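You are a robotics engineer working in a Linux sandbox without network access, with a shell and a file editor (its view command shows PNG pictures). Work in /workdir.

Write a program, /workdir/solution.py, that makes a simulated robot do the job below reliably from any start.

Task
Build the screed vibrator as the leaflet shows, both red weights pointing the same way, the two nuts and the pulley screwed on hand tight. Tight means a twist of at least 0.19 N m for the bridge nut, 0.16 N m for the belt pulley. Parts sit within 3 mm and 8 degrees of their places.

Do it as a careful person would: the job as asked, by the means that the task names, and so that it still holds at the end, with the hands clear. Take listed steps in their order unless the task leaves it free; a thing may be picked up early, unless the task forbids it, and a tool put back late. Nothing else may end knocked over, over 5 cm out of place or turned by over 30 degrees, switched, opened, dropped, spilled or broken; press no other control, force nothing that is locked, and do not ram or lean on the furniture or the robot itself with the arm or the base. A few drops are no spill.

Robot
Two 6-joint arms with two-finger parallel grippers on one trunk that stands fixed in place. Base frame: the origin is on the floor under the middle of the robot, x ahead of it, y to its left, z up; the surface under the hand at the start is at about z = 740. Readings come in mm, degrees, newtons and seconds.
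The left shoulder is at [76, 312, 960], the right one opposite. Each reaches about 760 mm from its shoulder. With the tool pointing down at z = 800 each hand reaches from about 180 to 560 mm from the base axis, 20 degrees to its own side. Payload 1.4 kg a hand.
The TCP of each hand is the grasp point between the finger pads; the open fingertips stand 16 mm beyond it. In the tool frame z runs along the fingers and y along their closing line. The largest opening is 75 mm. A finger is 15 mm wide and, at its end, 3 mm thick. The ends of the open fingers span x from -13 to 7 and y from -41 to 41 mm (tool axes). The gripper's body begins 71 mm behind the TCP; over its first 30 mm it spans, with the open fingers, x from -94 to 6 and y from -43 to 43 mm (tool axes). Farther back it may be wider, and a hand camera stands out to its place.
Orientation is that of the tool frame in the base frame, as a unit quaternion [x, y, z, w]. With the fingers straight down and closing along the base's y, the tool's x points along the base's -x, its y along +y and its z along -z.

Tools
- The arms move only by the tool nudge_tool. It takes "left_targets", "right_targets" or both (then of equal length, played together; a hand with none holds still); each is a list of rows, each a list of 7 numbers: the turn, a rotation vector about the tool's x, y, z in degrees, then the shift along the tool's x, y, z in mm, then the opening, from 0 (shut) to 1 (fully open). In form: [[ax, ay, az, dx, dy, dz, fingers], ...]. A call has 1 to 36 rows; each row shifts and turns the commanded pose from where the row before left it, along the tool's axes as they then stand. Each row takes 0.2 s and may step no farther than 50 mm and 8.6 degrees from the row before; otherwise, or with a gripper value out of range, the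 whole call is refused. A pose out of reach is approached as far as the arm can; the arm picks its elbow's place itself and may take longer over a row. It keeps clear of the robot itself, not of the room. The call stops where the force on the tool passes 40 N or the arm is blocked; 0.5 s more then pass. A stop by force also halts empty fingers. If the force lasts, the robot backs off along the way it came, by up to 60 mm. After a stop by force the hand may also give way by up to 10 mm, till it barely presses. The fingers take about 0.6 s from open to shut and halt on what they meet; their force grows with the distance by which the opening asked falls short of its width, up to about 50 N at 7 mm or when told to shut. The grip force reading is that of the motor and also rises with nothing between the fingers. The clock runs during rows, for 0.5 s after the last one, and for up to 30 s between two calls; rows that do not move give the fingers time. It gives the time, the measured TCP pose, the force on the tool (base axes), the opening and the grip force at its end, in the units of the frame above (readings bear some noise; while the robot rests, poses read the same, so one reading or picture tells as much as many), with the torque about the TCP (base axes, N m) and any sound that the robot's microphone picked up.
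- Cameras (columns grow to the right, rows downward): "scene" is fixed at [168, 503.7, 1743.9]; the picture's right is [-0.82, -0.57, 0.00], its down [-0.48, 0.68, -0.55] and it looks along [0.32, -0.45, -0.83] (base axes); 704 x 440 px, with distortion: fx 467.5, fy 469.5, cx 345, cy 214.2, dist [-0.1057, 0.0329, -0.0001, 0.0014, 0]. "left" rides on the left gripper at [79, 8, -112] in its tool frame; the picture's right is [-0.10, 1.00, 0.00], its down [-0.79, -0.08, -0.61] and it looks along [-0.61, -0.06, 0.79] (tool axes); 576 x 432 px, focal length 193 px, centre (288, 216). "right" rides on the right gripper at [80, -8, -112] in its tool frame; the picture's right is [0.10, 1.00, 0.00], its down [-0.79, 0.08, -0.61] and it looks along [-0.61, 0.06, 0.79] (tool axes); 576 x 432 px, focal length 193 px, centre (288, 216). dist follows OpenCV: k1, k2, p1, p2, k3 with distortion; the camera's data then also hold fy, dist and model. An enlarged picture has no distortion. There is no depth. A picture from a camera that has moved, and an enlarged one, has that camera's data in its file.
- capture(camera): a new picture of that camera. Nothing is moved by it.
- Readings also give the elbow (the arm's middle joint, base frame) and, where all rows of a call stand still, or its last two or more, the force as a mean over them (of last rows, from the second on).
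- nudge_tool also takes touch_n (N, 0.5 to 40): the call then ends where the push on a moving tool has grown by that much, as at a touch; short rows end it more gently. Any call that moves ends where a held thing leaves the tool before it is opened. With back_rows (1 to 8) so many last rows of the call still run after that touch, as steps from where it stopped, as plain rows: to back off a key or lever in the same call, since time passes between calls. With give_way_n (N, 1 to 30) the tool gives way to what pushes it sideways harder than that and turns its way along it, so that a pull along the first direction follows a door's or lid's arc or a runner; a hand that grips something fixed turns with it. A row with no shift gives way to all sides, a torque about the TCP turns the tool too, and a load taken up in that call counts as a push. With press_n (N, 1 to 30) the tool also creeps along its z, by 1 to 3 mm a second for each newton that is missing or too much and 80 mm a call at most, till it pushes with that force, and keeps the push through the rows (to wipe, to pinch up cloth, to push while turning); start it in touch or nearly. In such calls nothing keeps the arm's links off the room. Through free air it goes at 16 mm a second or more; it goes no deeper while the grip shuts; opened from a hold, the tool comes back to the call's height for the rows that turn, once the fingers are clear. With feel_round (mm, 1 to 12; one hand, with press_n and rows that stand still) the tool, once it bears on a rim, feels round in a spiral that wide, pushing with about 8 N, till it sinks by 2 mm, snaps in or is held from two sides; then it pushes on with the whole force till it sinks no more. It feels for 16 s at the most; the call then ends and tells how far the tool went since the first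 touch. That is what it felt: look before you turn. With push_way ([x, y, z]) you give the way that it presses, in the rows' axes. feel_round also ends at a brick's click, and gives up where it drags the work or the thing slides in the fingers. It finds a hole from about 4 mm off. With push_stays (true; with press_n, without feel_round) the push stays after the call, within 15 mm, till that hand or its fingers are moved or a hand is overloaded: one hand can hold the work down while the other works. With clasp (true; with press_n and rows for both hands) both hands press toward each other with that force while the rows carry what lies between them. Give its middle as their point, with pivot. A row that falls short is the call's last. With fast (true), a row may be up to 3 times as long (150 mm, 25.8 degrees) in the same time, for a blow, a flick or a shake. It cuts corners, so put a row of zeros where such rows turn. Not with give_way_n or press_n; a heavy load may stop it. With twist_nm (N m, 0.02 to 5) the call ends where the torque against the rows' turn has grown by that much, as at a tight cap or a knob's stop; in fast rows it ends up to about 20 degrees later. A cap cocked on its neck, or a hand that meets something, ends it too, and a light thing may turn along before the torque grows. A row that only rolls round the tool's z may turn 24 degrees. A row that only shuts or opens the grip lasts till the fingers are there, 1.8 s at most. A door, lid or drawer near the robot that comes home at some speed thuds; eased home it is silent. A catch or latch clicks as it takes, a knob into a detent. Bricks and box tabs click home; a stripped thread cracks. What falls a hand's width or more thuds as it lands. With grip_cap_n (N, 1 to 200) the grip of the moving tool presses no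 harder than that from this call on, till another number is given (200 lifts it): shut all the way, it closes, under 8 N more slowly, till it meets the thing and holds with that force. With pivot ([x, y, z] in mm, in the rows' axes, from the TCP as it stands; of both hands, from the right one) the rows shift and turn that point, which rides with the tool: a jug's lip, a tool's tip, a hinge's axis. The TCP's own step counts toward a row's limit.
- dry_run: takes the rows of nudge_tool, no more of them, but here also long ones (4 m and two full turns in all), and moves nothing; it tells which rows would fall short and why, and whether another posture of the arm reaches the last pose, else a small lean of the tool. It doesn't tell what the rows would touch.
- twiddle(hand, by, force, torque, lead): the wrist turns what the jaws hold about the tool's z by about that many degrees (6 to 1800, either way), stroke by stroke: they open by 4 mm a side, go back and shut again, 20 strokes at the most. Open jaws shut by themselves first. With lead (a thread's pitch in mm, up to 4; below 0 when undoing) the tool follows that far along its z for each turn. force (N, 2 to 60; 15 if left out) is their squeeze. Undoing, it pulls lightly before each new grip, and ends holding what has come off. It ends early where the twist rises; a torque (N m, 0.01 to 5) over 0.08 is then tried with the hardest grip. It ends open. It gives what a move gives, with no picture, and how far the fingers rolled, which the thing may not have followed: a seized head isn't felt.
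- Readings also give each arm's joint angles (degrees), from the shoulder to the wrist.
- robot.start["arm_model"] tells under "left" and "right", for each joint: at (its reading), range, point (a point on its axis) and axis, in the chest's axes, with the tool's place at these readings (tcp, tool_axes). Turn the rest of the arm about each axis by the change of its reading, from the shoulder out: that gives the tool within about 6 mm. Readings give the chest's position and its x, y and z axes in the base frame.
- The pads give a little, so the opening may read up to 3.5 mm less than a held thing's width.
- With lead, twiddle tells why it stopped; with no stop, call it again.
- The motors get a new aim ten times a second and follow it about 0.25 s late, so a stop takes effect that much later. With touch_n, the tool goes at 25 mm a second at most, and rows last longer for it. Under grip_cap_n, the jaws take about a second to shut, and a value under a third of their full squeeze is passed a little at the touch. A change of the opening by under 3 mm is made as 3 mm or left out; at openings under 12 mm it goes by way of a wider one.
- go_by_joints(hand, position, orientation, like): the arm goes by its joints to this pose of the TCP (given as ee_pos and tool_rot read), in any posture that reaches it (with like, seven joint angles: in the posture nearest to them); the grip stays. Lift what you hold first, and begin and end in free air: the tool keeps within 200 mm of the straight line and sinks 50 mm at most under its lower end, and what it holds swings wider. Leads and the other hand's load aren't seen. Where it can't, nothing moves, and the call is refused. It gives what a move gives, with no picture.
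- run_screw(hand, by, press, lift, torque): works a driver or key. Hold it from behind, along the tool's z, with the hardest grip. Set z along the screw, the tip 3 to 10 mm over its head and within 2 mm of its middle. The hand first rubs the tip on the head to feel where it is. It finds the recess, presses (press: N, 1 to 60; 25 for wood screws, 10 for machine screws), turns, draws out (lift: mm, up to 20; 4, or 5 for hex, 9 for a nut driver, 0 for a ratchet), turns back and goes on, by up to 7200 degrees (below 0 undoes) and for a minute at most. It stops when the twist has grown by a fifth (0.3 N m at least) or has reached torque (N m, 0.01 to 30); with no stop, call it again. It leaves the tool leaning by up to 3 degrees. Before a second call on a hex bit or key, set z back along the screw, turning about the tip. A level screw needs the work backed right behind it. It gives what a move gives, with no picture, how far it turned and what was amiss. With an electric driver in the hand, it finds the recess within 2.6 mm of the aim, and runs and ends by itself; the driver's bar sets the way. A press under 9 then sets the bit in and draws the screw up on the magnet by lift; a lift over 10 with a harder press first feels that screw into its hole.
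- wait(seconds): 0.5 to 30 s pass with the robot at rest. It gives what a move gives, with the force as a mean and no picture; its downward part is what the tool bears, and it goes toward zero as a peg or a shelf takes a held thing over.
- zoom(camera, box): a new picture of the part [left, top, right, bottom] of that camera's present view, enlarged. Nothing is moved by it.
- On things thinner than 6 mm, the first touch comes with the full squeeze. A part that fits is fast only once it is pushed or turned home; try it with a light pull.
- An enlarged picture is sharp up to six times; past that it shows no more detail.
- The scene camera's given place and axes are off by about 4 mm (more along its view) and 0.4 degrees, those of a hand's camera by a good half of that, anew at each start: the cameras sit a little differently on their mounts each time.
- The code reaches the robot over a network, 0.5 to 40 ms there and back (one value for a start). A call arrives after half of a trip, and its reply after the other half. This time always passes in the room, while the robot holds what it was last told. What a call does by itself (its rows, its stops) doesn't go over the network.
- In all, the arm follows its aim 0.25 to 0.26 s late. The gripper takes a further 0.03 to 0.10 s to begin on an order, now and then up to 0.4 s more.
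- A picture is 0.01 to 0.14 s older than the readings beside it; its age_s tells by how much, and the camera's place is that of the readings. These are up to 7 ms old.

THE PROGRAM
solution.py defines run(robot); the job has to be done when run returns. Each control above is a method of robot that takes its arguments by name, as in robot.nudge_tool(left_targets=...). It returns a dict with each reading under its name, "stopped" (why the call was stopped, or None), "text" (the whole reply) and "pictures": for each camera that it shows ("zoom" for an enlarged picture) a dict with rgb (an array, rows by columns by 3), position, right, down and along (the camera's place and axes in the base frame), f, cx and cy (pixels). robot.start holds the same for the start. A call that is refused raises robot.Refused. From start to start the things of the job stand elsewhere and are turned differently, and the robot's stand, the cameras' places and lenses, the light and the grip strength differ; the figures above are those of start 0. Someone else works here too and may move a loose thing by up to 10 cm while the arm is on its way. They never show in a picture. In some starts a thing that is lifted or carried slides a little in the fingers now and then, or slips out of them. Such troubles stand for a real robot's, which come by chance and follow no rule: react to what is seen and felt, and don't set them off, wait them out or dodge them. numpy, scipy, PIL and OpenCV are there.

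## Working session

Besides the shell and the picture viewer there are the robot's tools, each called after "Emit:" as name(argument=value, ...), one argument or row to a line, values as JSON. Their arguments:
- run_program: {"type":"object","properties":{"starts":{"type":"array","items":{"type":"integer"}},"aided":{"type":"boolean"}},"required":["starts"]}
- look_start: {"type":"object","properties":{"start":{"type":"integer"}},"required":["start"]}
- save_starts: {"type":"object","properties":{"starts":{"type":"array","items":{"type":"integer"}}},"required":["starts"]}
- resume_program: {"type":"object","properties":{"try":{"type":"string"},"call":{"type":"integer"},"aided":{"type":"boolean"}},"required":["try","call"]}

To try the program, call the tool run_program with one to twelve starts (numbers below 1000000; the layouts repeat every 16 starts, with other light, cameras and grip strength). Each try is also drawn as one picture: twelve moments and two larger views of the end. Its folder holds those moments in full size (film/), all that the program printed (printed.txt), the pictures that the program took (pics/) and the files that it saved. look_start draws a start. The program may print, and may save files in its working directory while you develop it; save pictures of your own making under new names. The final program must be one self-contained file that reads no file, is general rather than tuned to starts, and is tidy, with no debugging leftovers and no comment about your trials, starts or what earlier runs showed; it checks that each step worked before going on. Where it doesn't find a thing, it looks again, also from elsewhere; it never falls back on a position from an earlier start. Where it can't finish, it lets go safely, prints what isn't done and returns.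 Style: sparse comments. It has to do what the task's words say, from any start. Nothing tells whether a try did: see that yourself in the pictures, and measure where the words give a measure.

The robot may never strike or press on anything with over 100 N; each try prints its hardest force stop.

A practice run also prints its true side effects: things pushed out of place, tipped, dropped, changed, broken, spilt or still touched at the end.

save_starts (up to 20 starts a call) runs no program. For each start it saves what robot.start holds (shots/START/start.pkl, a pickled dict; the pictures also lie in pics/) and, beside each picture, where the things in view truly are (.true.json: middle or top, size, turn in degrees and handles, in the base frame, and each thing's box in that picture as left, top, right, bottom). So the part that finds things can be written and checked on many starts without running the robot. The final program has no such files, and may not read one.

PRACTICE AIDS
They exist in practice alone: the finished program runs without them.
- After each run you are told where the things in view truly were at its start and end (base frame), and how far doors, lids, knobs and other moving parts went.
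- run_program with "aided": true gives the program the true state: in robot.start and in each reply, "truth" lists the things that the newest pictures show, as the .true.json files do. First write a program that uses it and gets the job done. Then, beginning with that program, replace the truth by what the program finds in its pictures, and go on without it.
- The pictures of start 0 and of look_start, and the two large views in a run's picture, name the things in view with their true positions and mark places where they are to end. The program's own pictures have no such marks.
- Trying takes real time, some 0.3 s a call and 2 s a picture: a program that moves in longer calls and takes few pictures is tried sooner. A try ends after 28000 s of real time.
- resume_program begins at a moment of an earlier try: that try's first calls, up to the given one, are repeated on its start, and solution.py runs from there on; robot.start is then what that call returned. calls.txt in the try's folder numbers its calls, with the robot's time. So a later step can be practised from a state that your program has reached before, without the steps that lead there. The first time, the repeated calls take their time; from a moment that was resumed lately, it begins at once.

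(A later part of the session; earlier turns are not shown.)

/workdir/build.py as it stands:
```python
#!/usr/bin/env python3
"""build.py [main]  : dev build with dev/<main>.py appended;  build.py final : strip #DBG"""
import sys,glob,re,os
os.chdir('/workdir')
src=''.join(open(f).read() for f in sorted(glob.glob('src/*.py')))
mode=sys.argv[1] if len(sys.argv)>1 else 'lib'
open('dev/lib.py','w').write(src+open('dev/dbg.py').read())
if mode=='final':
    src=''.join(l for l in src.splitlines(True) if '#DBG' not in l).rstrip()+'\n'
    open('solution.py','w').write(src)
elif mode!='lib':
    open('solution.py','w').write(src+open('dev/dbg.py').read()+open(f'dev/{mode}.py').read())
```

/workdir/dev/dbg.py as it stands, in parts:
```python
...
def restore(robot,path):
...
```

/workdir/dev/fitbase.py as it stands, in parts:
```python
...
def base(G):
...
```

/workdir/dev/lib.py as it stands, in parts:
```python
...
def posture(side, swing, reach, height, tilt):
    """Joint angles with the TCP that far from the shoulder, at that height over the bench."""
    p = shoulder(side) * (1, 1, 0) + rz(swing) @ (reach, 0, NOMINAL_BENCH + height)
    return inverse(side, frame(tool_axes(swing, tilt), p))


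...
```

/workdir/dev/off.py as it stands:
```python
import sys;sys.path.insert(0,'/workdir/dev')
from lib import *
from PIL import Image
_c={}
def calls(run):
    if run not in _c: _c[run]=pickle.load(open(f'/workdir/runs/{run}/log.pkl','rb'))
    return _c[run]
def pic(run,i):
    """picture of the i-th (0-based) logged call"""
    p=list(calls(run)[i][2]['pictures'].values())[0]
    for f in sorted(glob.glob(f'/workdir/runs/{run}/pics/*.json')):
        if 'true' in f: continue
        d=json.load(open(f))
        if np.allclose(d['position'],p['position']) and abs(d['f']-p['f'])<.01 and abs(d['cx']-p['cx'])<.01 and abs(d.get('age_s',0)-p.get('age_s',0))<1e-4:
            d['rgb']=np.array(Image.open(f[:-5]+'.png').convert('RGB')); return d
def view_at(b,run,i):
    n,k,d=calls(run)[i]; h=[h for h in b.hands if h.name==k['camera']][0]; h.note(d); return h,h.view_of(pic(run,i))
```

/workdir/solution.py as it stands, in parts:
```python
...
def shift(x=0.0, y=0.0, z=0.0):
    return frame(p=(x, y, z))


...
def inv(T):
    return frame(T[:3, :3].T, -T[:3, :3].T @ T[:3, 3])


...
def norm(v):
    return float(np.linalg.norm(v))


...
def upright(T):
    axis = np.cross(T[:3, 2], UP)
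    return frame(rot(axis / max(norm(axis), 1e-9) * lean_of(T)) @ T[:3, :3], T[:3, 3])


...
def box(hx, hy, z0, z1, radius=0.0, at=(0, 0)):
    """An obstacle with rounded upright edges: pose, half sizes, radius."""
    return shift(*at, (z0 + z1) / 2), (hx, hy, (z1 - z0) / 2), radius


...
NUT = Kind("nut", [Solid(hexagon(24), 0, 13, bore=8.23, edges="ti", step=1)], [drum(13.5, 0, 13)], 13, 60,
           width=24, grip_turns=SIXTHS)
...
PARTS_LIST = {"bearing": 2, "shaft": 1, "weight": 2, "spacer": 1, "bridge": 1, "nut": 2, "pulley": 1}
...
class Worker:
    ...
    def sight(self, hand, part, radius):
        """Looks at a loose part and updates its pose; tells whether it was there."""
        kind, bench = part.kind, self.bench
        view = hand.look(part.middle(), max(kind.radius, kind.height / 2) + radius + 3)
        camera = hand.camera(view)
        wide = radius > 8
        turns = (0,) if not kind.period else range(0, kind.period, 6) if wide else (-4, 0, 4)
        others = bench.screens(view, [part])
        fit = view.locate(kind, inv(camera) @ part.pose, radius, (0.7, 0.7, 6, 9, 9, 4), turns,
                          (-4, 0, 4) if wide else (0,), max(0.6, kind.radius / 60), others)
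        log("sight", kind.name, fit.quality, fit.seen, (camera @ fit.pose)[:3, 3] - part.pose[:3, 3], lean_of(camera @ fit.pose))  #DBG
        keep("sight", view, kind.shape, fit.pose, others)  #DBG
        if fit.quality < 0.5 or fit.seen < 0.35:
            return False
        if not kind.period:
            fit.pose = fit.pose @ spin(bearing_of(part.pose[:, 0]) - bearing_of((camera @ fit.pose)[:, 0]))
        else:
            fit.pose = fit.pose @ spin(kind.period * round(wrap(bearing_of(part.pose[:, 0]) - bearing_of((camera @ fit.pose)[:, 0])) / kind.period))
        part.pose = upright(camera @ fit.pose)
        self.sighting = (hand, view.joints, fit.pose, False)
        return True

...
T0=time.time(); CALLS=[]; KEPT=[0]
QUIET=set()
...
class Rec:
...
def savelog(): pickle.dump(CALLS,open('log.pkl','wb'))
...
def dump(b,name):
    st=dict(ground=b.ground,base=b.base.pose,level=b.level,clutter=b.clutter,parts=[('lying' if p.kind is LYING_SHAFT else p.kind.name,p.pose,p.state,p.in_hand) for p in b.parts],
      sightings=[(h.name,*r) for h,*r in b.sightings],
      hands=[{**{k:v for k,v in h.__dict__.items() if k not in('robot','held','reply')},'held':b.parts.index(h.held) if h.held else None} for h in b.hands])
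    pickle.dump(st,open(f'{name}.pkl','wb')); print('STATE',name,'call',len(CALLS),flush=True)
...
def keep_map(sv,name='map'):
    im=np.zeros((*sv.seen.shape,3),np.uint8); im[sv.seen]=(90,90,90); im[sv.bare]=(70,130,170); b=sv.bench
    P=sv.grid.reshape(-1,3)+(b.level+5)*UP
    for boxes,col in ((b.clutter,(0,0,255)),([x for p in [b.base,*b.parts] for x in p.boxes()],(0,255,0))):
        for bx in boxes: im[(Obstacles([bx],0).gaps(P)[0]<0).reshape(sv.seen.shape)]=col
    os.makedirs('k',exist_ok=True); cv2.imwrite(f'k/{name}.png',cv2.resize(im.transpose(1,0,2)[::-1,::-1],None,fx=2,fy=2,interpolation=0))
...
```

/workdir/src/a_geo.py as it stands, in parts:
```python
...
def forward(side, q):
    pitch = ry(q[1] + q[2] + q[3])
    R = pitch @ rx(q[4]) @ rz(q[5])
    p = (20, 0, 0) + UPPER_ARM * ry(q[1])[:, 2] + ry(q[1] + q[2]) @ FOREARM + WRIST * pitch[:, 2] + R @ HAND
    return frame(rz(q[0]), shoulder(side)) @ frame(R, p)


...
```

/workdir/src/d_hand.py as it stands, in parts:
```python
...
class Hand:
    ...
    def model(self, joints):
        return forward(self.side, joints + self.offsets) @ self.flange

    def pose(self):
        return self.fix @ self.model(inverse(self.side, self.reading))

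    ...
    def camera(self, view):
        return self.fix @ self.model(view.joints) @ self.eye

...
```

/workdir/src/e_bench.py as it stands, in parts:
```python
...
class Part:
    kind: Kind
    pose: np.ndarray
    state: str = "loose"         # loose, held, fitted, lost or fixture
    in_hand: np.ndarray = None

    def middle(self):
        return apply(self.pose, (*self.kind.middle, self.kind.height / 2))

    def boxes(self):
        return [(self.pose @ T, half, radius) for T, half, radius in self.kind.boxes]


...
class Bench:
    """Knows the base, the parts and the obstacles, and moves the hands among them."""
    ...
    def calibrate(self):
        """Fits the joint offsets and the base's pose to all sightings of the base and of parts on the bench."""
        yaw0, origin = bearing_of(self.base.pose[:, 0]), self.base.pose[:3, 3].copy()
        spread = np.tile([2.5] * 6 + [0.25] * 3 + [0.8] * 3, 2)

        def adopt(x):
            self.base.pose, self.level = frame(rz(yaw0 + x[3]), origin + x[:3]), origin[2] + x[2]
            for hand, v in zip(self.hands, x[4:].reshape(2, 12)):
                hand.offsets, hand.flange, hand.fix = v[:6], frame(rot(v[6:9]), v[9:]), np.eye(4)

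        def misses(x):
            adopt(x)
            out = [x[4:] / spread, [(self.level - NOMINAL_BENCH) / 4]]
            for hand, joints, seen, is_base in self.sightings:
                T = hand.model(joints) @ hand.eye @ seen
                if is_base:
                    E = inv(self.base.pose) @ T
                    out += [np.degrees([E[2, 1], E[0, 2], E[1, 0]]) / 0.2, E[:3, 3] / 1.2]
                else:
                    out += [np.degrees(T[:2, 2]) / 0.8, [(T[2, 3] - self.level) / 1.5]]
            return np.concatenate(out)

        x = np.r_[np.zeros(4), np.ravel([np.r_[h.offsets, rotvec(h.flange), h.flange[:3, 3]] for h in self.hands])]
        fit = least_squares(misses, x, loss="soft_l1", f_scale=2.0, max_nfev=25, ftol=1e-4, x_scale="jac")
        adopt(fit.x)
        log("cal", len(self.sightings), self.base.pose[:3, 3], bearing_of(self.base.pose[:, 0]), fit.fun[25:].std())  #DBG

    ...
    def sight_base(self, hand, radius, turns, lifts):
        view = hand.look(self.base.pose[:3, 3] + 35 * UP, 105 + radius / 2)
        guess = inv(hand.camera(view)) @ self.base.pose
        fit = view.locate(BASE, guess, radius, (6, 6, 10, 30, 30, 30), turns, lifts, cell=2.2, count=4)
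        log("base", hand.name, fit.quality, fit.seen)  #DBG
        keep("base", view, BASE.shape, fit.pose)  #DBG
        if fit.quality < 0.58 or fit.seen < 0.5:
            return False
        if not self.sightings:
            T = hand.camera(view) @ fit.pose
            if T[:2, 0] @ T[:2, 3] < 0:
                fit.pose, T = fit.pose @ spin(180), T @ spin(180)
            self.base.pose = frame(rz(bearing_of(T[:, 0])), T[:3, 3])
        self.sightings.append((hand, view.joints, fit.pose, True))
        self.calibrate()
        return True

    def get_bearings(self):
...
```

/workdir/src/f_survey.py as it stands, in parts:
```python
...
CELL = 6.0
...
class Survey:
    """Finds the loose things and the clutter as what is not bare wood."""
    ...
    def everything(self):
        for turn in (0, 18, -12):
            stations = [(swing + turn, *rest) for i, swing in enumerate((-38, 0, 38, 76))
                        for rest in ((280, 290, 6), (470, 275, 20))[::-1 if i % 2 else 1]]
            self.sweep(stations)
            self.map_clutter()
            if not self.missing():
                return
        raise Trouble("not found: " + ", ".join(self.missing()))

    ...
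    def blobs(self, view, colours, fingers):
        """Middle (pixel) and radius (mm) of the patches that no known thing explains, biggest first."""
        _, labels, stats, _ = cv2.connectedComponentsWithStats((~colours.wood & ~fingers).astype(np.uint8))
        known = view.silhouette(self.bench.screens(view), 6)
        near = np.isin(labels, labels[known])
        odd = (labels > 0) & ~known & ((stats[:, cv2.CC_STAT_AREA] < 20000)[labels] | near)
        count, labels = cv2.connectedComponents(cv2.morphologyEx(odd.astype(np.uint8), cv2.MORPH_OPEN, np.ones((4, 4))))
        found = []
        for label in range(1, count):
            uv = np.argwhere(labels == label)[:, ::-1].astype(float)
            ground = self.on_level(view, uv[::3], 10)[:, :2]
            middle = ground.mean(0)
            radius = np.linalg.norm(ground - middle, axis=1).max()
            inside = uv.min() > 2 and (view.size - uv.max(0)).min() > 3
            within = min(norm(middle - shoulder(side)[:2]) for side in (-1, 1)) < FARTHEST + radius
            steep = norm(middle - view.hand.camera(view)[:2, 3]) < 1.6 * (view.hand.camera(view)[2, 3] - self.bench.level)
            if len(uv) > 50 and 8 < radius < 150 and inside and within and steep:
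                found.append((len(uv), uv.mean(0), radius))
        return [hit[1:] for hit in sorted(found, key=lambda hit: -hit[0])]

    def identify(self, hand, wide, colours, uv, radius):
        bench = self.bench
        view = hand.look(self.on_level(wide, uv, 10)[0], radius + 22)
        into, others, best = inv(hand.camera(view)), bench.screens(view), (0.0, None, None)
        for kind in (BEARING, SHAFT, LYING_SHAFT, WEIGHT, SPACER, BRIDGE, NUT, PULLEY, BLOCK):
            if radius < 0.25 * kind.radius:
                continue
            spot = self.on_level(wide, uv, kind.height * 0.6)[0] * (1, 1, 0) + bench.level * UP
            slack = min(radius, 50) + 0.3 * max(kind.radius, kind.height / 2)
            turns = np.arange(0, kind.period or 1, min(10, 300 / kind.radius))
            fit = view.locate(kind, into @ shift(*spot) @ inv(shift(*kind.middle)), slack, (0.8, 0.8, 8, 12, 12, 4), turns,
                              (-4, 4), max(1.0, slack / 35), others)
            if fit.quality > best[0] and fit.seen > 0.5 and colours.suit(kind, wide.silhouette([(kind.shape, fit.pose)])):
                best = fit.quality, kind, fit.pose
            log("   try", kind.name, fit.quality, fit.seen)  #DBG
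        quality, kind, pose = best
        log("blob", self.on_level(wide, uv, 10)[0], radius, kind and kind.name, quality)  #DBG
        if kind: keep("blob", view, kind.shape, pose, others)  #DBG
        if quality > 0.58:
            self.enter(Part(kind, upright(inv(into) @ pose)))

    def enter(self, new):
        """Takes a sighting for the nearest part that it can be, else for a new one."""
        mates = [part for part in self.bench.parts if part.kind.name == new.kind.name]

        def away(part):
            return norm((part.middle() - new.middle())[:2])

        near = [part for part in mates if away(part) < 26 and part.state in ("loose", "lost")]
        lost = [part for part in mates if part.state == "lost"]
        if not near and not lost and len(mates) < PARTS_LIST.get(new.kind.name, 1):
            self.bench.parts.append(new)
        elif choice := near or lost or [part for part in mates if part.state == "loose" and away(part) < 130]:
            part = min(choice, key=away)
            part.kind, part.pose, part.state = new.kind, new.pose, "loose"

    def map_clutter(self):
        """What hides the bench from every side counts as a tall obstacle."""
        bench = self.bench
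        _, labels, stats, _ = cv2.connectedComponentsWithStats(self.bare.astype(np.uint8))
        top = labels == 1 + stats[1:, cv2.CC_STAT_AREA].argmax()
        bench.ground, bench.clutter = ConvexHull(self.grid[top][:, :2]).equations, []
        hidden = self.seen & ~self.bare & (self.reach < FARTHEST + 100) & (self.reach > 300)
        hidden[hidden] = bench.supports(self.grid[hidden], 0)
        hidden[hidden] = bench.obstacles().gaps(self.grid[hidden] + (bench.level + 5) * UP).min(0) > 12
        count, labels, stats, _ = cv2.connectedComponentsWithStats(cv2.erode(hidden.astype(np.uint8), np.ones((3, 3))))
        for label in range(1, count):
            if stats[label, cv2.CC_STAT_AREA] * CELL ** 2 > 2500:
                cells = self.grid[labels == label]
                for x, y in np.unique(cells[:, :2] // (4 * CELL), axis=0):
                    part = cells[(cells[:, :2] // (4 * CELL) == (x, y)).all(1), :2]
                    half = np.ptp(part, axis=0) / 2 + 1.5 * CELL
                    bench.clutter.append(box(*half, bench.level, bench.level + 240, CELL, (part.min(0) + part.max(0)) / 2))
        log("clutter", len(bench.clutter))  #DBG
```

```bash
cd /workdir; for r in 035 036 037 038 039 040 041 042; do echo "=== $r"; tail -n 22 runs/${r}_start0/printed.txt | cut -c1-220; done
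```

```text
=== 035
15 [-0.6  0.1  0.6] [   0.1   -0.9 -179.9] [520.0, 49.0, 838.0, 1, -90.0]
22 [-0.8 -0.1  0.8] [  -0.    -0.8 -179.9] [520.0, 49.0, 838.0, 0, -90.0]
left at [  5.25   1.91 100.78] -89.81532358856374 [520.0, 49.0, 838.0, 0, -90.0]
[25] held nut 0.96 0.78 [ 0.64 -0.21  0.53] [-1.12 -0.25 -0.15] 23.2
[27] held nut 0.88 0.78 [ 0.17 -0.02  0.08] [-0.04 -0.09 -0.02] 23.2
[30] aim [-2.54  0.73  1.91] [0.25 0.12 0.2 ]
[32] aim [-0.6  -1.36 -2.65] [-0.42 -0.28  0.33]
[34] aim [-0.17 -0.43  0.75] [-0.27 -0.21  0.18]
hover [-0.1 -0.2  6.6] [-0.3 -0.2  0.2] [520.0, 123.0, 871.0, 0, -175.0]
STATE s15 call 35
down [ 0.4 -0.2 -0.6] [-0.2 -0.1  0.1] [520.0, 122.0, 863.0, 0, -175.0]
push [ 0.2 -0.1 -0.6] [-0.1  0.1  0.2] [520.0, 122.0, 863.0, 0, -175.0]
STATE s16 call 39
None [ 0.5 -0.6 -0.9] [ -0.2   0.2 -29.5] [520.0, 122.0, 863.0, 0, 156.0]
[-0.08 -0.09  0.03] [ 1.4 -0.8  2.7] []
None [ 0.5 -0.8 -1. ] [ -0.3   0.3 -59.6] [520.0, 122.0, 863.0, 0, 126.0]
[0.01 0.13 0.07] [ 2.3 -0.3  3. ] []
None [ 0.1 -1.  -1.2] [ -0.3   0.7 -89.6] [520.0, 122.0, 863.0, 0, 96.0]
[0.1  0.08 0.13] [-4.8  1.   0.8] []
None [-0.3 -1.6 -1.6] [   0.1    1.1 -119.8] [520.0, 122.0, 863.0, 0, 65.0]
[ 0.06 -0.26  0.  ] [-11.1   3.    0.4] []
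STATE s17 call 47
=== 036
0 [1.7 0.9 3.2] [-1.2  0.5 -1.4] [-0.4 -0.7 -1.9] 22.9 -119 None [520.0, 122.0, 862.0, 0, -54.0] 0.03 []
3 [-0.1  2.  -4.8] [ 1.3 -0.1  3.7] [0.8 0.1 3.4] 23.1 -120 None [520.0, 122.0, 860.0, 0, -53.0] 0.1 []
6 [ 1.1  0.  -1.1] [ 0.8 -0.3  1.3] [ 0.6 -0.8  1.8] 23.1 -120 None [520.0, 122.0, 858.0, 0, -52.0] -0.01 []
9 [-0.9 -0.1 -2.2] [ 1.4 -0.9  4.2] [0.2 0.2 3.8] 23.2 -120 None [520.0, 122.0, 856.0, 0, -51.0] 0.09 []
12 [-1.2  0.2 -6.5] [-0.1 -0.1  2.5] [0.7 0.5 2.5] 23.1 -119 None [520.0, 122.0, 854.0, 0, -50.0] 0.05 []
15 [-0.  -0.7 -0.6] [-0.  -0.7 -0.6] [-0.5 -0.  -0.8] 22.9 -120 None [520.0, 122.0, 852.0, 0, -49.0] 0.03 []
[109] stopped left stopped in row 4 (left hand): the torque grew by the amount asked; the commanded pose is now the measured one
17 [ 1.2 -1.3 -4.6] [ 0.8 -0.3  0.8] [0.1 0.  0.2] 23.0 -19 stopped in row 4 (left hand): the torque grew by the amount asked; the commanded pose is now the measured one [520.0, 122.0, 851.0, 0, 174.0] -0.27 ['stopped in
STATE s18 call 110
=== 037
0 23.0 -0.1 None [851.0, 0, 174.0] [0.14 0.07 0.05] [ 0.01 -0.06  0.2  -0.37  0.2   1.3 ] []
1 23.0 -0.4 None [851.0, 0, 174.0] [0.04 0.05 0.27] [ 0.02 -0.29  0.62 -0.93  0.55  2.43] []
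2 23.0 -0.9 None [851.0, 0, 174.0] [0.09 0.   0.43] [ 0.04  0.01  0.05 -0.5   0.82  3.45] []
3 23.0 -1.3 None [851.0, 0, 173.0] [ 0.06 -0.01  0.55] [ 0.11 -0.06  0.2  -0.78  1.17  4.51] []
4 23.1 -2.2 None [851.0, 0, 173.0] [0.12 0.01 0.72] [ 0.2  -0.22  0.49 -1.14  1.38  5.14] []
5 23.1 -3.4 None [851.0, 0, 172.0] [ 0.11 -0.03  0.76] [ 0.17 -0.13  0.3  -1.01  1.43  5.52] []
6 23.2 -4.8 None [851.0, 0, 171.0] [0.13 0.02 0.79] [ 0.13 -0.15  0.36 -1.05  1.37  5.57] []
7 23.2 -5.9 None [851.0, 0, 170.0] [0.11 0.01 0.85] [ 0.11 -0.41  0.87 -1.59  1.33  5.9 ] []
8 23.3 -7.2 None [851.0, 0, 169.0] [0.15 0.04 0.87] [ 0.12  0.07 -0.07 -0.72  1.44  6.15] []
9 23.6 -8.7 None [851.0, 0, 169.0] [0.02 0.16 0.83] [-0.04 -0.05  0.18 -0.91  1.04  6.04] []
10 24.0 -10.0 None [851.0, 0, 169.0] [-0.09  0.15  0.87] [-0.07 -0.22  0.5  -1.17  0.95  6.23] []
11 24.2 -11.9 None [851.0, 0, 169.0] [-0.01  0.18  0.85] [-0.09 -0.25  0.54 -1.14  0.83  5.84] []
12 24.4 -13.4 None [851.0, 0, 168.0] [-0.05  0.14  0.81] [-0.07 -0.19  0.4  -0.97  0.83  5.83] []
13 24.8 -15.1 None [851.0, 0, 168.0] [-0.1   0.17  0.77] [ 0.02 -0.07  0.17 -0.66  0.97  5.63] []
=== 038
[2] detour [390.     0.   740.52] 10.0 0.44
[2] plan right 30.96 7.0 22.0 40.0
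[15] held pulley 0.86 0.97 [ 0.08 -0.2   0.63] [-0.95 -0.11 -0.  ] 55.5
[20] plan left 15.49 7.0 29.0 28.77
[34] held pulley 0.84 0.97 [-0.39  0.3   0.35] [-0.29  0.3   0.  ] 55.3
[36] held pulley 0.84 0.97 [-0.    0.03  0.  ] [ 0.02 -0.01 -0.  ] 55.3
[39] aim [ 1.78 -1.43 -7.6 ] [ 0.79 -0.2   0.38]
[41] aim [ 2.26 -0.09  1.82] [ 0.15 -0.05  0.15]
[43] aim [-0.51 -0.3   1.38] [-0.09 -0.1   0.05]
[45] aim [-0.06  1.39 -2.85] [ 0.2  -0.3  -0.12]
[47] aim [-0.01 -0.21  1.25] [-0.19 -0.17 -0.05]
hover [ 0.5 -0.4  7.3] [-0.2 -0.2 -0. ] [519.0, 49.0, 878.0, 0, 78.0]
STATE s19 call 48
down [-0.3 -0.8 -2.5] [-0.3 -0.2  0. ] [520.0, 49.0, 867.0, 1, 78.0]
push [ 0.  -0.8 -4.5] [-0.  -0.2  0.5] [520.0, 49.0, 866.0, 0, 79.0]
STATE s20 call 52
None [-0.6  1.2 -5.2] [  -0.9   -0.6 -118.1] [519.0, 50.0, 866.0, 1, -40.0]
[520.0, 50.0, 810.0, 1, -91.0]
0 [ 0.4 -0.9  0.6] 55.4 -120 None [520.0, 49.0, 865.0, 0, -159.0] [520.0, 50.0, 810.0, 0, -91.0] 0.04 []
1 [-0.2  0.3  1.4] 55.4 -120 None [520.0, 49.0, 865.0, 1, 81.0] [520.0, 50.0, 810.0, 1, -92.0] 0.05 []
2 [ 0.2 -0.3  0.9] 55.3 -119 None [520.0, 49.0, 864.0, 0, -38.0] [520.0, 49.0, 810.0, 0, -93.0] 0.02 []
STATE s21 call 78
=== 039
0 -119 None [750.0, 0, -51.0] [520.0, 50.0, 810.0, 0, 155.0] [0.08, 0.12, 0.04] []
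STATE s23 call 8
=== 040
[15] SLIP the pulley slipped out
{'name': 'belt pulley', 'centre': [392.0, -421.0, 750.0], 'size': [56.0, 56.0, 20.0], 'yaw': -51.0, 'tilt': 0, 'foot_top_z': [740.0, 760.0]}
[18] detour [390.     0.   740.52] 10.0 0.43
[18] plan right 30.94 7.0 22.0 40.0
[35] plan left 15.49 7.0 29.0 28.77
hover [ 0.2 -0.   5.9] [ 0.  -0.3  0.4] [519.0, 50.0, 876.0, 0, 80.0]
push [ 0.1 -0.9 -4.6] [ 0.  -0.2  0.6] [520.0, 49.0, 866.0, 0, 80.0]
None [-0.9  0.8 -5.2] [  -0.8   -0.4 -118.4] [520.0, 49.0, 866.0, 0, -39.0]
[520.0, 49.0, 810.0, 0, -91.0]
0 -119 None [865.0, 1, -158.0] [1, -91.0] [0.09, 0.01, 0.01] []
1 -120 None [865.0, 0, 83.0] [0, -93.0] [0.05, 0.06, -0.04] []
2 -119 None [864.0, 0, -37.0] [0, -94.0] [0.04, 0.09, 0.04] []
3 -119 None [864.0, 1, -156.0] [1, -94.0] [0.08, 0.12, 0.04] []
4 -119 None [863.0, 1, 85.0] [1, -95.0] [0.14, 0.05, 0.03] []
5 -119 None [863.0, 1, -35.0] [1, -96.0] [0.04, 0.0, 0.13] []
6 -120 None [862.0, 1, -155.0] [1, -97.0] [0.08, 0.08, 0.02] []
7 -120 None [862.0, 1, 86.0] [1, -98.0] [0.05, 0.06, -0.02] []
8 -120 None [861.0, 1, -34.0] [1, -99.0] [0.08, 0.1, 0.06] []
9 -120 None [861.0, 1, -155.0] [1, -101.0] [0.09, 0.03, 0.05] []
10 -119 None [860.0, 0, 86.0] [0, -108.0] [0.09, 0.11, 0.09] []
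11 -120 None [860.0, 1, -34.0] [1, 135.0] [0.11, 0.07, 0.11] []
STATE s23 call 177
=== 041
0 -5.7 [ 1.4 -1.8  0. ] [-0.05 -0.11  0.05] [-33.56  27.33 -10.85] [-6.51 -9.94 -3.77]
0 -7.0 [ 2.3 -2.4  1.2] [ 0.05 -0.07  0.05] [-19.39  15.83  -6.17] [-3.77 -5.83 -2.16]
0 -6.9 [ 2.6 -1.9  0.7] [-0.02  0.1   0.05] [-10.53   9.07  -3.32] [-2.15 -3.22 -1.27]
[520.0, 49.0, 860.0, 0, -43.0] [520.0, 49.0, 810.0, 0, -168.0]
15 -5.8 [-0.8 -1.7 13.9] [ 0.3  -0.04  0.16] [ -6.33   5.83 -16.54] [-1.41 -2.07 -0.89]
15 -6.9 [-0.2 -0.2 14.5] [ 0.24 -0.3   0.17] [-11.54   9.43 -18.09] [-2.39 -3.61 -1.17]
15 -7.0 [-0.3 -1.  14.9] [ 0.12 -0.04  0.17] [ -4.01   4.64 -16.  ] [-1.28 -1.46 -0.77]
[520.0, 49.0, 860.0, 0, -62.0] [520.0, 49.0, 810.0, 0, 180.0]
30 -4.9 [ 1.6 -1.7 27.4] [ 0.04 -0.46  0.25] [-13.73  11.07 -31.41] [-2.72 -3.88 -1.07]
30 -7.1 [ 0.6  0.2 27.1] [ 0.17 -0.38  0.31] [ -5.16   5.54 -29.37] [-1.47 -1.56 -0.76]
30 -7.8 [ 0.2 -0.6 26.6] [ 0.23 -0.4   0.24] [  2.51   0.18 -27.17] [-0.24  0.6  -0.53]
Traceback (most recent call last):
  File "solution.py", line 1345, in run
    w.orient(h); print(tr(robot,'belt pulley'),tr(robot,'vibrator shaft'))
    ~~~~~~~~^^^
  File "solution.py", line 1169, in orient
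    raise Trouble("the base plate is not recognised")
<run_path>.Trouble: the base plate is not recognised
=== 042
  rel 125.0 [520.0, 49.0, 860.0, 0, -24.0] [511.0, 64.0, 786.0, 3, -149.0]
0 0 -6.3 [-1.5  0.8 -0.4] 0.08 0.08 55.3
0 0 -6.7 [ 1.6 -3.1  1.1] 0.12 0.13 55.3
0 0 -6.8 [ 2.1 -2.8  0.6] 0.08 0.09 55.3
  rel 124.0 [520.0, 50.0, 860.0, 0, -42.0] [520.0, 50.0, 810.0, 0, -166.0]
3 8 -5.8 [-1.3 -4.5  2.1] 0.09 0.12 55.3
3 8 -6.6 [ 2.1 -7.4  2.9] 0.1 0.13 55.3
3 8 -7.2 [ 2.1 -7.9  3.7] 0.09 0.12 55.3
  rel 121.0 [520.0, 50.0, 860.0, 0, -61.0] [520.0, 50.0, 810.0, 0, 178.0]
3 15 -5.5 [ -0.9 -14.3   2.3] 0.13 0.19 55.3
3 15 -7.0 [ -1.1 -15.4   2.6] 0.13 0.2 55.3
3 15 -6.8 [ -1.4 -13.4   3.5] 0.13 0.19 55.3
  rel 114.0 [520.0, 51.0, 860.0, 1, -79.0] [520.0, 50.0, 810.0, 1, 167.0]
15 15 -5.1 [ -6.2 -14.   13.7] 0.14 0.27 55.3
15 15 -6.8 [ -7.7 -13.1  13.6] 0.19 0.34 55.3
15 15 -7.3 [ -9.1 -13.8  13.6] 0.17 0.33 55.3
  rel 104.0 [521.0, 51.0, 860.0, 1, -97.0] [520.0, 50.0, 810.0, 1, 159.0]
20 22 -4.7 [-15.8 -15.3  19.5] 0.14 0.36 55.3
20 22 -6.6 [-16.1 -16.   18.1] 0.21 0.43 55.3
20 22 -7.6 [-14.5 -16.4  18.6] 0.25 0.43 55.3
  rel 104.0 [522.0, 51.0, 860.0, 2, -115.0] [521.0, 50.0, 810.0, 2, 141.0]
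```

```bash
cd /workdir; python3 build.py lib; cd dev; cat > t8.py <<'E'
from off import *
b=restore(None,'/workdir/runs/043_start0/s1.pkl'); h=b.hands[0]
for st in ((280,290,6),(280,250,-8),(300,240,-8),(260,260,-5),(470,275,20),(440,275,16),(430,275,20)):
    q=posture(1,0,*st); T=forward(1,q); C=T@h.mount
    def g(v):
        r=C[:3,:3]@(0,(v-216)/193.4,1); return (C[:3,3]+r*(740-C[2,3])/r[2])[0]-60
    print(st,q,C[:3,3],g(0),g(135),g(200),g(270))
E
python3 t8.py
```

```text
(280, 290, 6) [ 0.    6.9  85.06 82.04 -0.    0.  ] [ 249.39  307.07 1132.84] 159.28281555439034 339.66810412564723 506.04415405222335 848.1803334114541
(280, 250, -8) [ 0.   18.8  82.23 86.97 -0.    0.  ] [ 276.96  307.07 1111.71] 93.43626938325644 262.16587298266074 389.27272574845506 591.1692056825739
(300, 240, -8) [ 0.   23.43 78.13 86.44 -0.    0.  ] [ 296.96  307.07 1101.71] 116.75941348885678 280.94972529990156 404.63705309381334 601.1019607731932
(260, 260, -5) [ 0.   11.61 88.28 85.12 -0.    0.  ] [ 250.68  307.07 1118.24] 86.61674896514802 256.9222279363305 390.7006482764609 613.6001228430065
(470, 275, 20) [ 0.   42.39 37.78 79.83 -0.    0.  ] [ 417.2   307.07 1092.87] 416.9951504858997 603.6753939282493 823.2827245299131 1525.364366542114
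(440, 275, 16) [ 0.   37.2  46.16 80.64 -0.    0.  ] [ 392.91  307.07 1100.55] 368.37081177812405 548.9799533015089 745.7855154476151 1281.6527305296145
(430, 275, 20) [ 0.   28.26 60.94 70.8  -0.    0.  ] [ 377.2   307.07 1092.87] 376.9951504858998 563.6753939282494 783.2827245299135 1485.364366542115
```

```bash
cd /workdir; python3 - <<'E'
import re
def sub(f,a,b,n=1):
    s=open(f).read(); assert a in s,(f,a); open(f,'w').write(s.replace(a,b,n))
f='src/e_bench.py'
sub(f,'''    in_hand: np.ndarray = None

''','''    in_hand: np.ndarray = None
    quality: float = 1.0         # of the fit that identified it

''')
sub(f,'''to all sightings of the base and of parts on the bench.''','''to all sightings of the base.''')
sub(f,'''            for hand, joints, seen, is_base in self.sightings:
                T = hand.model(joints) @ hand.eye @ seen
                if is_base:
                    E = inv(self.base.pose) @ T
                    out += [np.degrees([E[2, 1], E[0, 2], E[1, 0]]) / 0.2, E[:3, 3] / 1.2]
                else:
                    out += [np.degrees(T[:2, 2]) / 0.8, [(T[2, 3] - self.level) / 1.5]]
''','''            for hand, joints, seen in self.sightings:
                E = inv(self.base.pose) @ hand.model(joints) @ hand.eye @ seen
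                out += [np.degrees([E[2, 1], E[0, 2], E[1, 0]]) / 0.2, E[:3, 3] / 1.2]
''')
sub(f,'fit.pose, True))','fit.pose))')
s=open(f).read().rstrip()+'\n\n\n'; open(f,'w').write(s)
f='src/f_survey.py'
s=open(f).read().lstrip('\n'); open(f,'w').write(s.rstrip()+'\n\n\n')
sub(f,'((280, 290, 6), (470, 275, 20))','((260, 255, -3), (430, 275, 16))')
sub(f,'''            steep = norm(middle - view.hand.camera(view)[:2, 3]) < 1.6 * (view.hand.camera(view)[2, 3] - self.bench.level)
''','''            steep = norm(middle - eye[:2]) < 1.4 * (eye[2] - self.bench.level)
''')
sub(f,'''        found = []
        for label in range(1, count):''','''        found, eye = [], view.hand.camera(view)[:3, 3]
        for label in range(1, count):''')
sub(f,'''        if quality > 0.58:
            self.enter(Part(kind, upright(inv(into) @ pose)))
''','''        if quality > (0.76 if kind is NUT else 0.62):
            self.enter(Part(kind, self.grounded(upright(inv(into) @ pose)), quality=quality))

    def grounded(self, pose):
        return shift(z=self.bench.level - pose[2, 3]) @ pose
''')
s=open(f).read()
a=s.index('    def enter('); b=s.index('    def map_clutter')
s=s[:a]+'''    def enter(self, new):
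        """Takes a sighting for the part that it most likely is, else for a new one."""
        def away(part):
            return norm((part.middle() - new.middle())[:2])

        for part in self.bench.parts:
            if part.state == "loose" and part.kind.name != new.kind.name and away(part) < 24:
                if part.quality > new.quality:
                    return
                part.state = "lost"
        mates = [part for part in self.bench.parts if part.kind.name == new.kind.name]
        loose = [part for part in mates if part.state == "loose"]
        choice = [part for part in loose if away(part) < 35] or [part for part in mates if part.state == "lost"]
        if not choice and len(mates) < PARTS_LIST.get(new.kind.name, 1):
            self.bench.parts.append(new)
        elif choice := choice or [part for part in loose if part.quality < new.quality - 0.15]:
            part = min(choice, key=away)
            part.kind, part.pose, part.state, part.quality = new.kind, new.pose, "loose", new.quality

'''+s[b:]
open(f,'w').write(s)
sub(f,'''                cells = self.grid[labels == label]
                for x, y in np.unique(cells[:, :2] // (4 * CELL), axis=0):
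                    part = cells[(cells[:, :2] // (4 * CELL) == (x, y)).all(1), :2]
                    half = np.ptp(part, axis=0) / 2 + 1.5 * CELL
                    bench.clutter.append(box(*half, bench.level, bench.level + 240, CELL, (part.min(0) + part.max(0)) / 2))
''','''                cells = self.grid[labels == label][:, :2]
                rows = cells[:, 1] // (3 * CELL)
                for strip in (cells[rows == row] for row in np.unique(rows)):
                    half = np.ptp(strip, axis=0) / 2 + 1.5 * CELL
                    bench.clutter.append(box(*half, bench.level, bench.level + 240, CELL, (strip.min(0) + strip.max(0)) / 2))
''')
f='src/d_hand.py'
s=open(f).read().rstrip()+'\n\n\n'; open(f,'w').write(s)
E
cat > dev/m6.py <<'E'
def run(robot):
    robot=Rec(robot); QUIET.update(['cal','base','yellow','fingers','orient','grip error','sight','aim','held','   try','blob'])
    try:
        b=Bench(robot); b.get_bearings(); dump(b,'s0'); sv=Survey(b); t=time.process_time()
        try: sv.everything()
        finally:
            keep_map(sv); dump(b,'s1'); pickle.dump((sv.seen,sv.bare),open('sv.pkl','wb'))
            print('base',b.base.pose[:3,3],len(CALLS),round(time.process_time()-t),round(time.time()-T0),[sum(s[0] is h for s in b.sightings) for h in b.hands])
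            print(*[f'{p.kind.name[:3]}({p.middle()[0]:.0f},{p.middle()[1]:.0f}){p.quality:.2f}{"" if p.state=="loose" else p.state}' for p in b.parts])
    finally: savelog()
E
python3 build.py m6; python3 -c "import ast;ast.parse(open('solution.py').read())"
```

```text
(no output)
```

Emit:
run_program(
  starts=[1,2,3,4,5,7,10,11],
)

```text
start 1: the program ran to its end; ended at 122 s after 74 calls; force stops 0; side effects: none; picture: runs/044_start1/film.png
truly, at the start (base frame, mm): sealed bearing middle [368.0, -189.0, 746.0], turned -147.0 degrees; vibrator shaft middle [500.0, 295.0, 791.0], turned -40.0 degrees; eccentric weight middle [468.0, -70.0, 749.0], turned -127.0 degrees; brass spacer middle [692.0, -26.0, 746.0], turned 28.0 degrees; eccentric weight middle [542.0, -315.0, 749.0], turned 58.0 degrees; sealed bearing middle [544.0, 69.0, 746.0], turned -29.0 degrees; bearing bridge middle [580.0, -544.0, 747.0], turned -155.0 degrees; bridge nut middle [559.0, 395.0, 746.0], turned 64.0 degrees; bridge nut middle [502.0, 338.0, 746.0], turned 79.0 degrees; belt pulley middle [421.0, -316.0, 750.0], turned -79.0 degrees
truly, at the end (base frame, mm): sealed bearing middle [368.0, -189.0, 746.0], turned -147.0 degrees; vibrator shaft middle [500.0, 295.0, 791.0], turned -40.0 degrees; eccentric weight middle [468.0, -70.0, 749.0], turned -127.0 degrees; brass spacer middle [692.0, -26.0, 746.0], turned 28.0 degrees; eccentric weight middle [542.0, -315.0, 749.0], turned 58.0 degrees; sealed bearing middle [544.0, 69.0, 746.0], turned -29.0 degrees; bearing bridge middle [580.0, -544.0, 747.0], turned -155.0 degrees; bridge nut middle [559.0, 395.0, 746.0], turned 64.0 degrees; bridge nut middle [502.0, 338.0, 746.0],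 turned 79.0 degrees; belt pulley middle [421.0, -316.0, 750.0], turned -79.0 degrees
STATE s0 call 40
[74] clutter 25
STATE s1 call 74
base [ 568.76 -122.46  740.94] 74 24 139 [7, 7]
wei(465,-89)0.94 blo(656,75)0.87 pul(411,-333)0.86 bea(548,48)0.87 bea(362,-201)0.95 spa(695,-53)0.87 nut(514,322)1.00 nut(572,377)1.00 sha(510,279)0.86 wei(528,-335)0.98 bri(558,-572)1.00

start 2: the program ran to its end; ended at 121 s after 76 calls; force stops 0; side effects: none; picture: runs/044_start2/film.png
truly, at the start (base frame, mm): sealed bearing middle [487.0, 550.0, 746.0], turned -97.0 degrees; vibrator shaft middle [565.0, 128.0, 791.0], turned 2.0 degrees; eccentric weight middle [603.0, -108.0, 749.0], turned 167.0 degrees; brass spacer middle [416.0, 344.0, 746.0], turned 23.0 degrees; eccentric weight middle [437.0, -261.0, 749.0], turned 49.0 degrees; sealed bearing middle [271.0, 606.0, 746.0], turned -95.0 degrees; bearing bridge middle [663.0, 105.0, 747.0], turned 103.0 degrees; bridge nut middle [618.0, 530.0, 746.0], turned -159.0 degrees; bridge nut middle [355.0, 538.0, 746.0], turned 149.0 degrees; belt pulley middle [458.0, 79.0, 750.0], turned 42.0 degrees; shaft block middle [600.0, 450.0, 755.0], turned -90.0 degrees
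truly, at the end (base frame, mm): sealed bearing middle [487.0, 550.0, 746.0], turned -97.0 degrees; vibrator shaft middle [565.0, 128.0, 791.0], turned 2.0 degrees; eccentric weight middle [603.0, -108.0, 749.0], turned 167.0 degrees; brass spacer middle [416.0, 344.0, 746.0], turned 23.0 degrees; eccentric weight middle [437.0, -261.0, 749.0], turned 49.0 degrees; sealed bearing middle [271.0, 606.0, 746.0], turned -95.0 degrees; bearing bridge middle [663.0, 105.0, 747.0], turned 103.0 degrees; bridge nut middle [618.0, 530.0, 746.0], turned -159.0 degrees; bridge nut middle [355.0, 538.0, 746.0], turned 149.0 degrees; belt pulley middle [458.0, 79.0, 750.0], turned 42.0 degrees
STATE s0 call 41
[76] clutter 25
STATE s1 call 76
base [521.57 255.54 738.34] 76 23 136 [7, 7]
pul(460,83)0.75 spa(415,348)0.84 bri(666,109)0.97 wei(446,-262)0.98 wei(611,-105)0.96 sha(568,131)0.69 blo(600,458)0.82 nut(614,536)0.93 bea(481,554)0.85 nut(349,538)0.90 bea(264,608)0.89

start 3: the program ran to its end; ended at 120 s after 74 calls; force stops 0; side effects: none; picture: runs/044_start3/film.png
truly, at the start (base frame, mm): sealed bearing middle [508.0, 151.0, 746.0], turned 152.0 degrees; vibrator shaft middle [444.0, -145.0, 791.0], turned 0.0 degrees; eccentric weight middle [563.0, -239.0, 749.0], turned -17.0 degrees; brass spacer middle [396.0, 86.0, 746.0], turned -98.0 degrees; eccentric weight middle [471.0, -343.0, 749.0], turned 119.0 degrees; sealed bearing middle [634.0, -69.0, 746.0], turned -128.0 degrees; bearing bridge middle [452.0, -513.0, 747.0], turned 145.0 degrees; bridge nut middle [560.0, 295.0, 746.0], turned 90.0 degrees; bridge nut middle [729.0, 232.0, 746.0], turned 111.0 degrees; belt pulley middle [373.0, -131.0, 750.0], turned -176.0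 degrees
truly, at the end (base frame, mm): sealed bearing middle [508.0, 151.0, 746.0], turned 152.0 degrees; vibrator shaft middle [444.0, -145.0, 791.0], turned 0.0 degrees; eccentric weight middle [563.0, -239.0, 749.0], turned -17.0 degrees; brass spacer middle [396.0, 86.0, 746.0], turned -98.0 degrees; eccentric weight middle [471.0, -343.0, 749.0], turned 119.0 degrees; sealed bearing middle [634.0, -69.0, 746.0], turned -128.0 degrees; bearing bridge middle [452.0, -513.0, 747.0], turned 145.0 degrees; bridge nut middle [560.0, 295.0, 746.0], turned 90.0 degrees; bridge nut middle [729.0, 232.0, 746.0], turned 111.0 degrees; belt pulley middle [373.0, -131.0, 750.0], turned -176.0 degrees
STATE s0 call 40
[74] clutter 24
STATE s1 call 74
base [ 513.27 -106.91  739.49] 74 24 136 [7, 7]
spa(389,85)0.78 bea(505,146)0.90 pul(363,-131)0.79 nut(559,290)0.91 nut(718,224)0.83 blo(597,94)0.84 wei(460,-357)0.96 bea(630,-76)0.88 sha(438,-150)0.82 wei(554,-247)0.97 bri(438,-520)0.99

start 4: the program crashed; ended at 197 s after 128 calls; force stops 0; side effects: none; picture: runs/044_start4/film.png
truly, at the start (base frame, mm): sealed bearing middle [497.0, 176.0, 746.0], turned -120.0 degrees; vibrator shaft middle [681.0, 179.0, 791.0], turned 63.0 degrees; eccentric weight middle [394.0, 1.0, 749.0], turned 71.0 degrees; brass spacer middle [462.0, 392.0, 746.0], turned 53.0 degrees; eccentric weight middle [657.0, -5.0, 749.0], turned -47.0 degrees; sealed bearing middle [598.0, 382.0, 746.0], turned -3.0 degrees; bearing bridge middle [560.0, -299.0, 747.0], turned 142.0 degrees; bridge nut middle [420.0, 145.0, 746.0], turned -128.0 degrees; bridge nut middle [367.0, 271.0, 746.0], turned 77.0 degrees; belt pulley middle [475.0, -94.0, 750.0], turned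 122.0 degrees
truly, at the end (base frame, mm): sealed bearing middle [497.0, 176.0, 746.0], turned -120.0 degrees; vibrator shaft middle [681.0, 179.0, 791.0], turned 63.0 degrees; eccentric weight middle [394.0, 1.0, 749.0], turned 71.0 degrees; brass spacer middle [462.0, 392.0, 746.0], turned 53.0 degrees; eccentric weight middle [657.0, -5.0, 749.0], turned -47.0 degrees; sealed bearing middle [598.0, 382.0, 746.0], turned -3.0 degrees; bearing bridge middle [560.0, -299.0, 747.0], turned 142.0 degrees; bridge nut middle [420.0, 145.0, 746.0], turned -128.0 degrees; bridge nut middle [367.0, 271.0, 746.0], turned 77.0 degrees; belt pulley middle [475.0, -94.0, 750.0], turned 122.0 degrees
STATE s0 call 40
[74] clutter 24
[99] clutter 24
[128] clutter 24
STATE s1 call 128
base [525.3   56.95 740.68] 128 30 181 [7, 7]
blo(600,258)0.81 wei(398,6)0.98 pul(480,-88)0.83 nut(366,276)1.00 bea(497,183)0.90 nut(422,151)0.96 wei(664,2)0.94 spa(461,400)0.96 bea(596,392)0.87 bri(569,-295)1.00
Traceback (most recent call last):
  File "solution.py", line 1471, in run
    try: sv.everything()
         ~~~~~~~~~~~~~^^
  File "solution.py", line 1050, in everything
    raise Trouble("not found: " + ", ".join(self.missing()))
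<run_path>.Trouble: not found: shaft

start 5: the program ran to its end; ended at 110 s after 65 calls; force stops 0; side effects: none; picture: runs/044_start5/film.png
truly, at the start (base frame, mm): sealed bearing middle [326.0, 330.0, 746.0], turned -138.0 degrees; vibrator shaft middle [141.0, 747.0, 791.0], turned -59.0 degrees; eccentric weight middle [293.0, 258.0, 749.0], turned 128.0 degrees; brass spacer middle [267.0, 662.0, 746.0], turned 33.0 degrees; eccentric weight middle [503.0, 183.0, 749.0], turned 156.0 degrees; sealed bearing middle [283.0, 842.0, 746.0], turned 149.0 degrees; bearing bridge middle [527.0, 394.0, 747.0], turned 129.0 degrees; bridge nut middle [71.0, 790.0, 746.0], turned 21.0 degrees; bridge nut middle [279.0, 423.0, 746.0], turned 69.0 degrees; belt pulley middle [707.0, 101.0, 750.0], turned 147.0 degrees; shaft block middle [318.0, 601.0, 755.0], turned -45.0 degrees
truly, at the end (base frame, mm): sealed bearing middle [326.0, 330.0, 746.0], turned -138.0 degrees; vibrator shaft middle [141.0, 747.0, 791.0], turned -59.0 degrees; eccentric weight middle [293.0, 258.0, 749.0], turned 128.0 degrees; brass spacer middle [267.0, 662.0, 746.0], turned 33.0 degrees; eccentric weight middle [503.0, 183.0, 749.0], turned 156.0 degrees; sealed bearing middle [283.0, 842.0, 746.0], turned 149.0 degrees; bearing bridge middle [527.0, 394.0, 747.0], turned 129.0 degrees; bridge nut middle [71.0, 790.0, 746.0], turned 21.0 degrees; bridge nut middle [279.0, 423.0, 746.0], turned 69.0 degrees; belt pulley middle [707.0, 101.0, 750.0], turned 147.0 degrees; shaft block middle [318.0, 601.0, 755.0], turned -45.0 degrees
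STATE s0 call 31
[65] clutter 39
STATE s1 call 65
base [406.32 405.88 740.24] 65 24 128 [7, 2]
wei(294,259)0.93 wei(506,188)1.00 bea(325,331)0.90 pul(713,107)0.88 bri(530,397)1.00 nut(279,423)1.00 blo(317,604)0.94 spa(264,664)0.88 bea(276,844)0.93 nut(71,793)1.00 sha(142,752)0.84

start 7: the program ran to its end; ended at 121 s after 74 calls; force stops 0; side effects: none; picture: runs/044_start7/film.png
truly, at the start (base frame, mm): sealed bearing middle [417.0, 105.0, 746.0], turned 115.0 degrees; vibrator shaft middle [407.0, 263.0, 791.0], turned -14.0 degrees; eccentric weight middle [327.0, -126.0, 749.0], turned -85.0 degrees; brass spacer middle [502.0, 175.0, 746.0], turned 72.0 degrees; eccentric weight middle [524.0, -93.0, 749.0], turned 103.0 degrees; sealed bearing middle [546.0, 501.0, 746.0], turned -139.0 degrees; bearing bridge middle [684.0, -259.0, 747.0], turned 1.0 degrees; bridge nut middle [490.0, 281.0, 746.0], turned -122.0 degrees; bridge nut middle [398.0, 334.0, 746.0], turned -160.0 degrees; belt pulley middle [467.0, -338.0, 750.0], turned 137.0 degrees
truly, at the end (base frame, mm): sealed bearing middle [417.0, 105.0, 746.0], turned 115.0 degrees; vibrator shaft middle [407.0, 263.0, 791.0], turned -14.0 degrees; eccentric weight middle [327.0, -126.0, 749.0], turned -85.0 degrees; brass spacer middle [502.0, 175.0, 746.0], turned 72.0 degrees; eccentric weight middle [524.0, -93.0, 749.0], turned 103.0 degrees; sealed bearing middle [546.0, 501.0, 746.0], turned -139.0 degrees; bearing bridge middle [684.0, -259.0, 747.0], turned 1.0 degrees; bridge nut middle [490.0, 281.0, 746.0], turned -122.0 degrees; bridge nut middle [398.0, 334.0, 746.0], turned -160.0 degrees; belt pulley middle [467.0, -338.0, 750.0], turned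 137.0 degrees
STATE s0 call 40
[74] clutter 24
STATE s1 call 74
base [516.82  37.55 740.53] 74 21 128 [7, 7]
blo(599,234)0.77 nut(487,267)0.92 nut(399,323)1.00 bea(413,93)0.84 sha(407,252)0.73 spa(500,162)0.90 wei(321,-136)0.96 wei(520,-108)0.99 pul(457,-352)0.81 bea(549,490)0.92 bri(672,-280)1.00

start 10: the program ran to its end; ended at 116 s after 70 calls; force stops 0; side effects: none; picture: runs/044_start10/film.png
truly, at the start (base frame, mm): sealed bearing middle [240.0, -420.0, 746.0], turned 51.0 degrees; vibrator shaft middle [406.0, -220.0, 791.0], turned -44.0 degrees; eccentric weight middle [266.0, -646.0, 749.0], turned 24.0 degrees; brass spacer middle [489.0, -184.0, 746.0], turned -83.0 degrees; eccentric weight middle [153.0, -470.0, 749.0], turned 41.0 degrees; sealed bearing middle [694.0, 41.0, 746.0], turned -62.0 degrees; bearing bridge middle [468.0, -473.0, 747.0], turned -140.0 degrees; bridge nut middle [518.0, -30.0, 746.0], turned -50.0 degrees; bridge nut middle [526.0, 42.0, 746.0], turned -93.0 degrees; belt pulley middle [106.0, -575.0, 750.0], turned -142.0 degrees
truly, at the end (base frame, mm): sealed bearing middle [240.0, -420.0, 746.0], turned 51.0 degrees; vibrator shaft middle [406.0, -220.0, 791.0], turned -44.0 degrees; eccentric weight middle [266.0, -646.0, 749.0], turned 24.0 degrees; brass spacer middle [489.0, -184.0, 746.0], turned -83.0 degrees; eccentric weight middle [153.0, -470.0, 749.0], turned 41.0 degrees; sealed bearing middle [694.0, 41.0, 746.0], turned -62.0 degrees; bearing bridge middle [468.0, -473.0, 747.0], turned -140.0 degrees; bridge nut middle [518.0, -30.0, 746.0], turned -50.0 degrees; bridge nut middle [526.0, 42.0, 746.0], turned -93.0 degrees; belt pulley middle [106.0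, -575.0, 750.0], turned -142.0 degrees
STATE s0 call 33
[70] clutter 40
STATE s1 call 70
base [ 413.01 -329.54  740.32] 70 25 133 [3, 7]
nut(524,47)0.91 nut(527,-29)0.99 blo(606,-243)0.79 bea(698,46)0.74 spa(494,-180)0.85 sha(415,-217)0.71 bri(477,-470)1.00 bea(249,-418)0.93 pul(116,-575)0.85 wei(277,-645)0.94 wei(162,-470)0.94

start 11: the program ran to its end; ended at 119 s after 74 calls; force stops 0; side effects: none; picture: runs/044_start11/film.png
truly, at the start (base frame, mm): sealed bearing middle [304.0, 154.0, 746.0], turned 48.0 degrees; vibrator shaft middle [410.0, 239.0, 791.0], turned -103.0 degrees; eccentric weight middle [405.0, 113.0, 749.0], turned -15.0 degrees; brass spacer middle [484.0, 532.0, 746.0], turned -33.0 degrees; eccentric weight middle [539.0, -109.0, 749.0], turned 53.0 degrees; sealed bearing middle [481.0, 403.0, 746.0], turned -146.0 degrees; bearing bridge middle [583.0, -354.0, 747.0], turned 150.0 degrees; bridge nut middle [563.0, 492.0, 746.0], turned 125.0 degrees; bridge nut middle [749.0, 374.0, 746.0], turned -22.0 degrees; belt pulley middle [372.0, -232.0, 750.0], turned -130.0 degrees
truly, at the end (base frame, mm): sealed bearing middle [304.0, 154.0, 746.0], turned 48.0 degrees; vibrator shaft middle [410.0, 239.0, 791.0], turned -103.0 degrees; eccentric weight middle [405.0, 113.0, 749.0], turned -15.0 degrees; brass spacer middle [484.0, 532.0, 746.0], turned -33.0 degrees; eccentric weight middle [539.0, -109.0, 749.0], turned 53.0 degrees; sealed bearing middle [481.0, 403.0, 746.0], turned -146.0 degrees; bearing bridge middle [583.0, -354.0, 747.0], turned 150.0 degrees; bridge nut middle [563.0, 492.0, 746.0], turned 125.0 degrees; bridge nut middle [749.0, 374.0, 746.0], turned -22.0 degrees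; belt pulley middle [372.0, -232.0, 750.0], turned -130.0 degrees
STATE s0 call 40
[74] clutter 32
STATE s1 call 74
base [513.38 145.12 740.83] 74 19 129 [7, 7]
wei(395,109)0.91 bea(294,152)0.87 sha(402,235)0.65 wei(531,-117)0.92 pul(362,-239)0.77 blo(595,346)0.86 bea(477,399)0.92 nut(559,489)0.95 nut(747,369)0.85 spa(477,528)0.85 bri(567,-363)0.99
```

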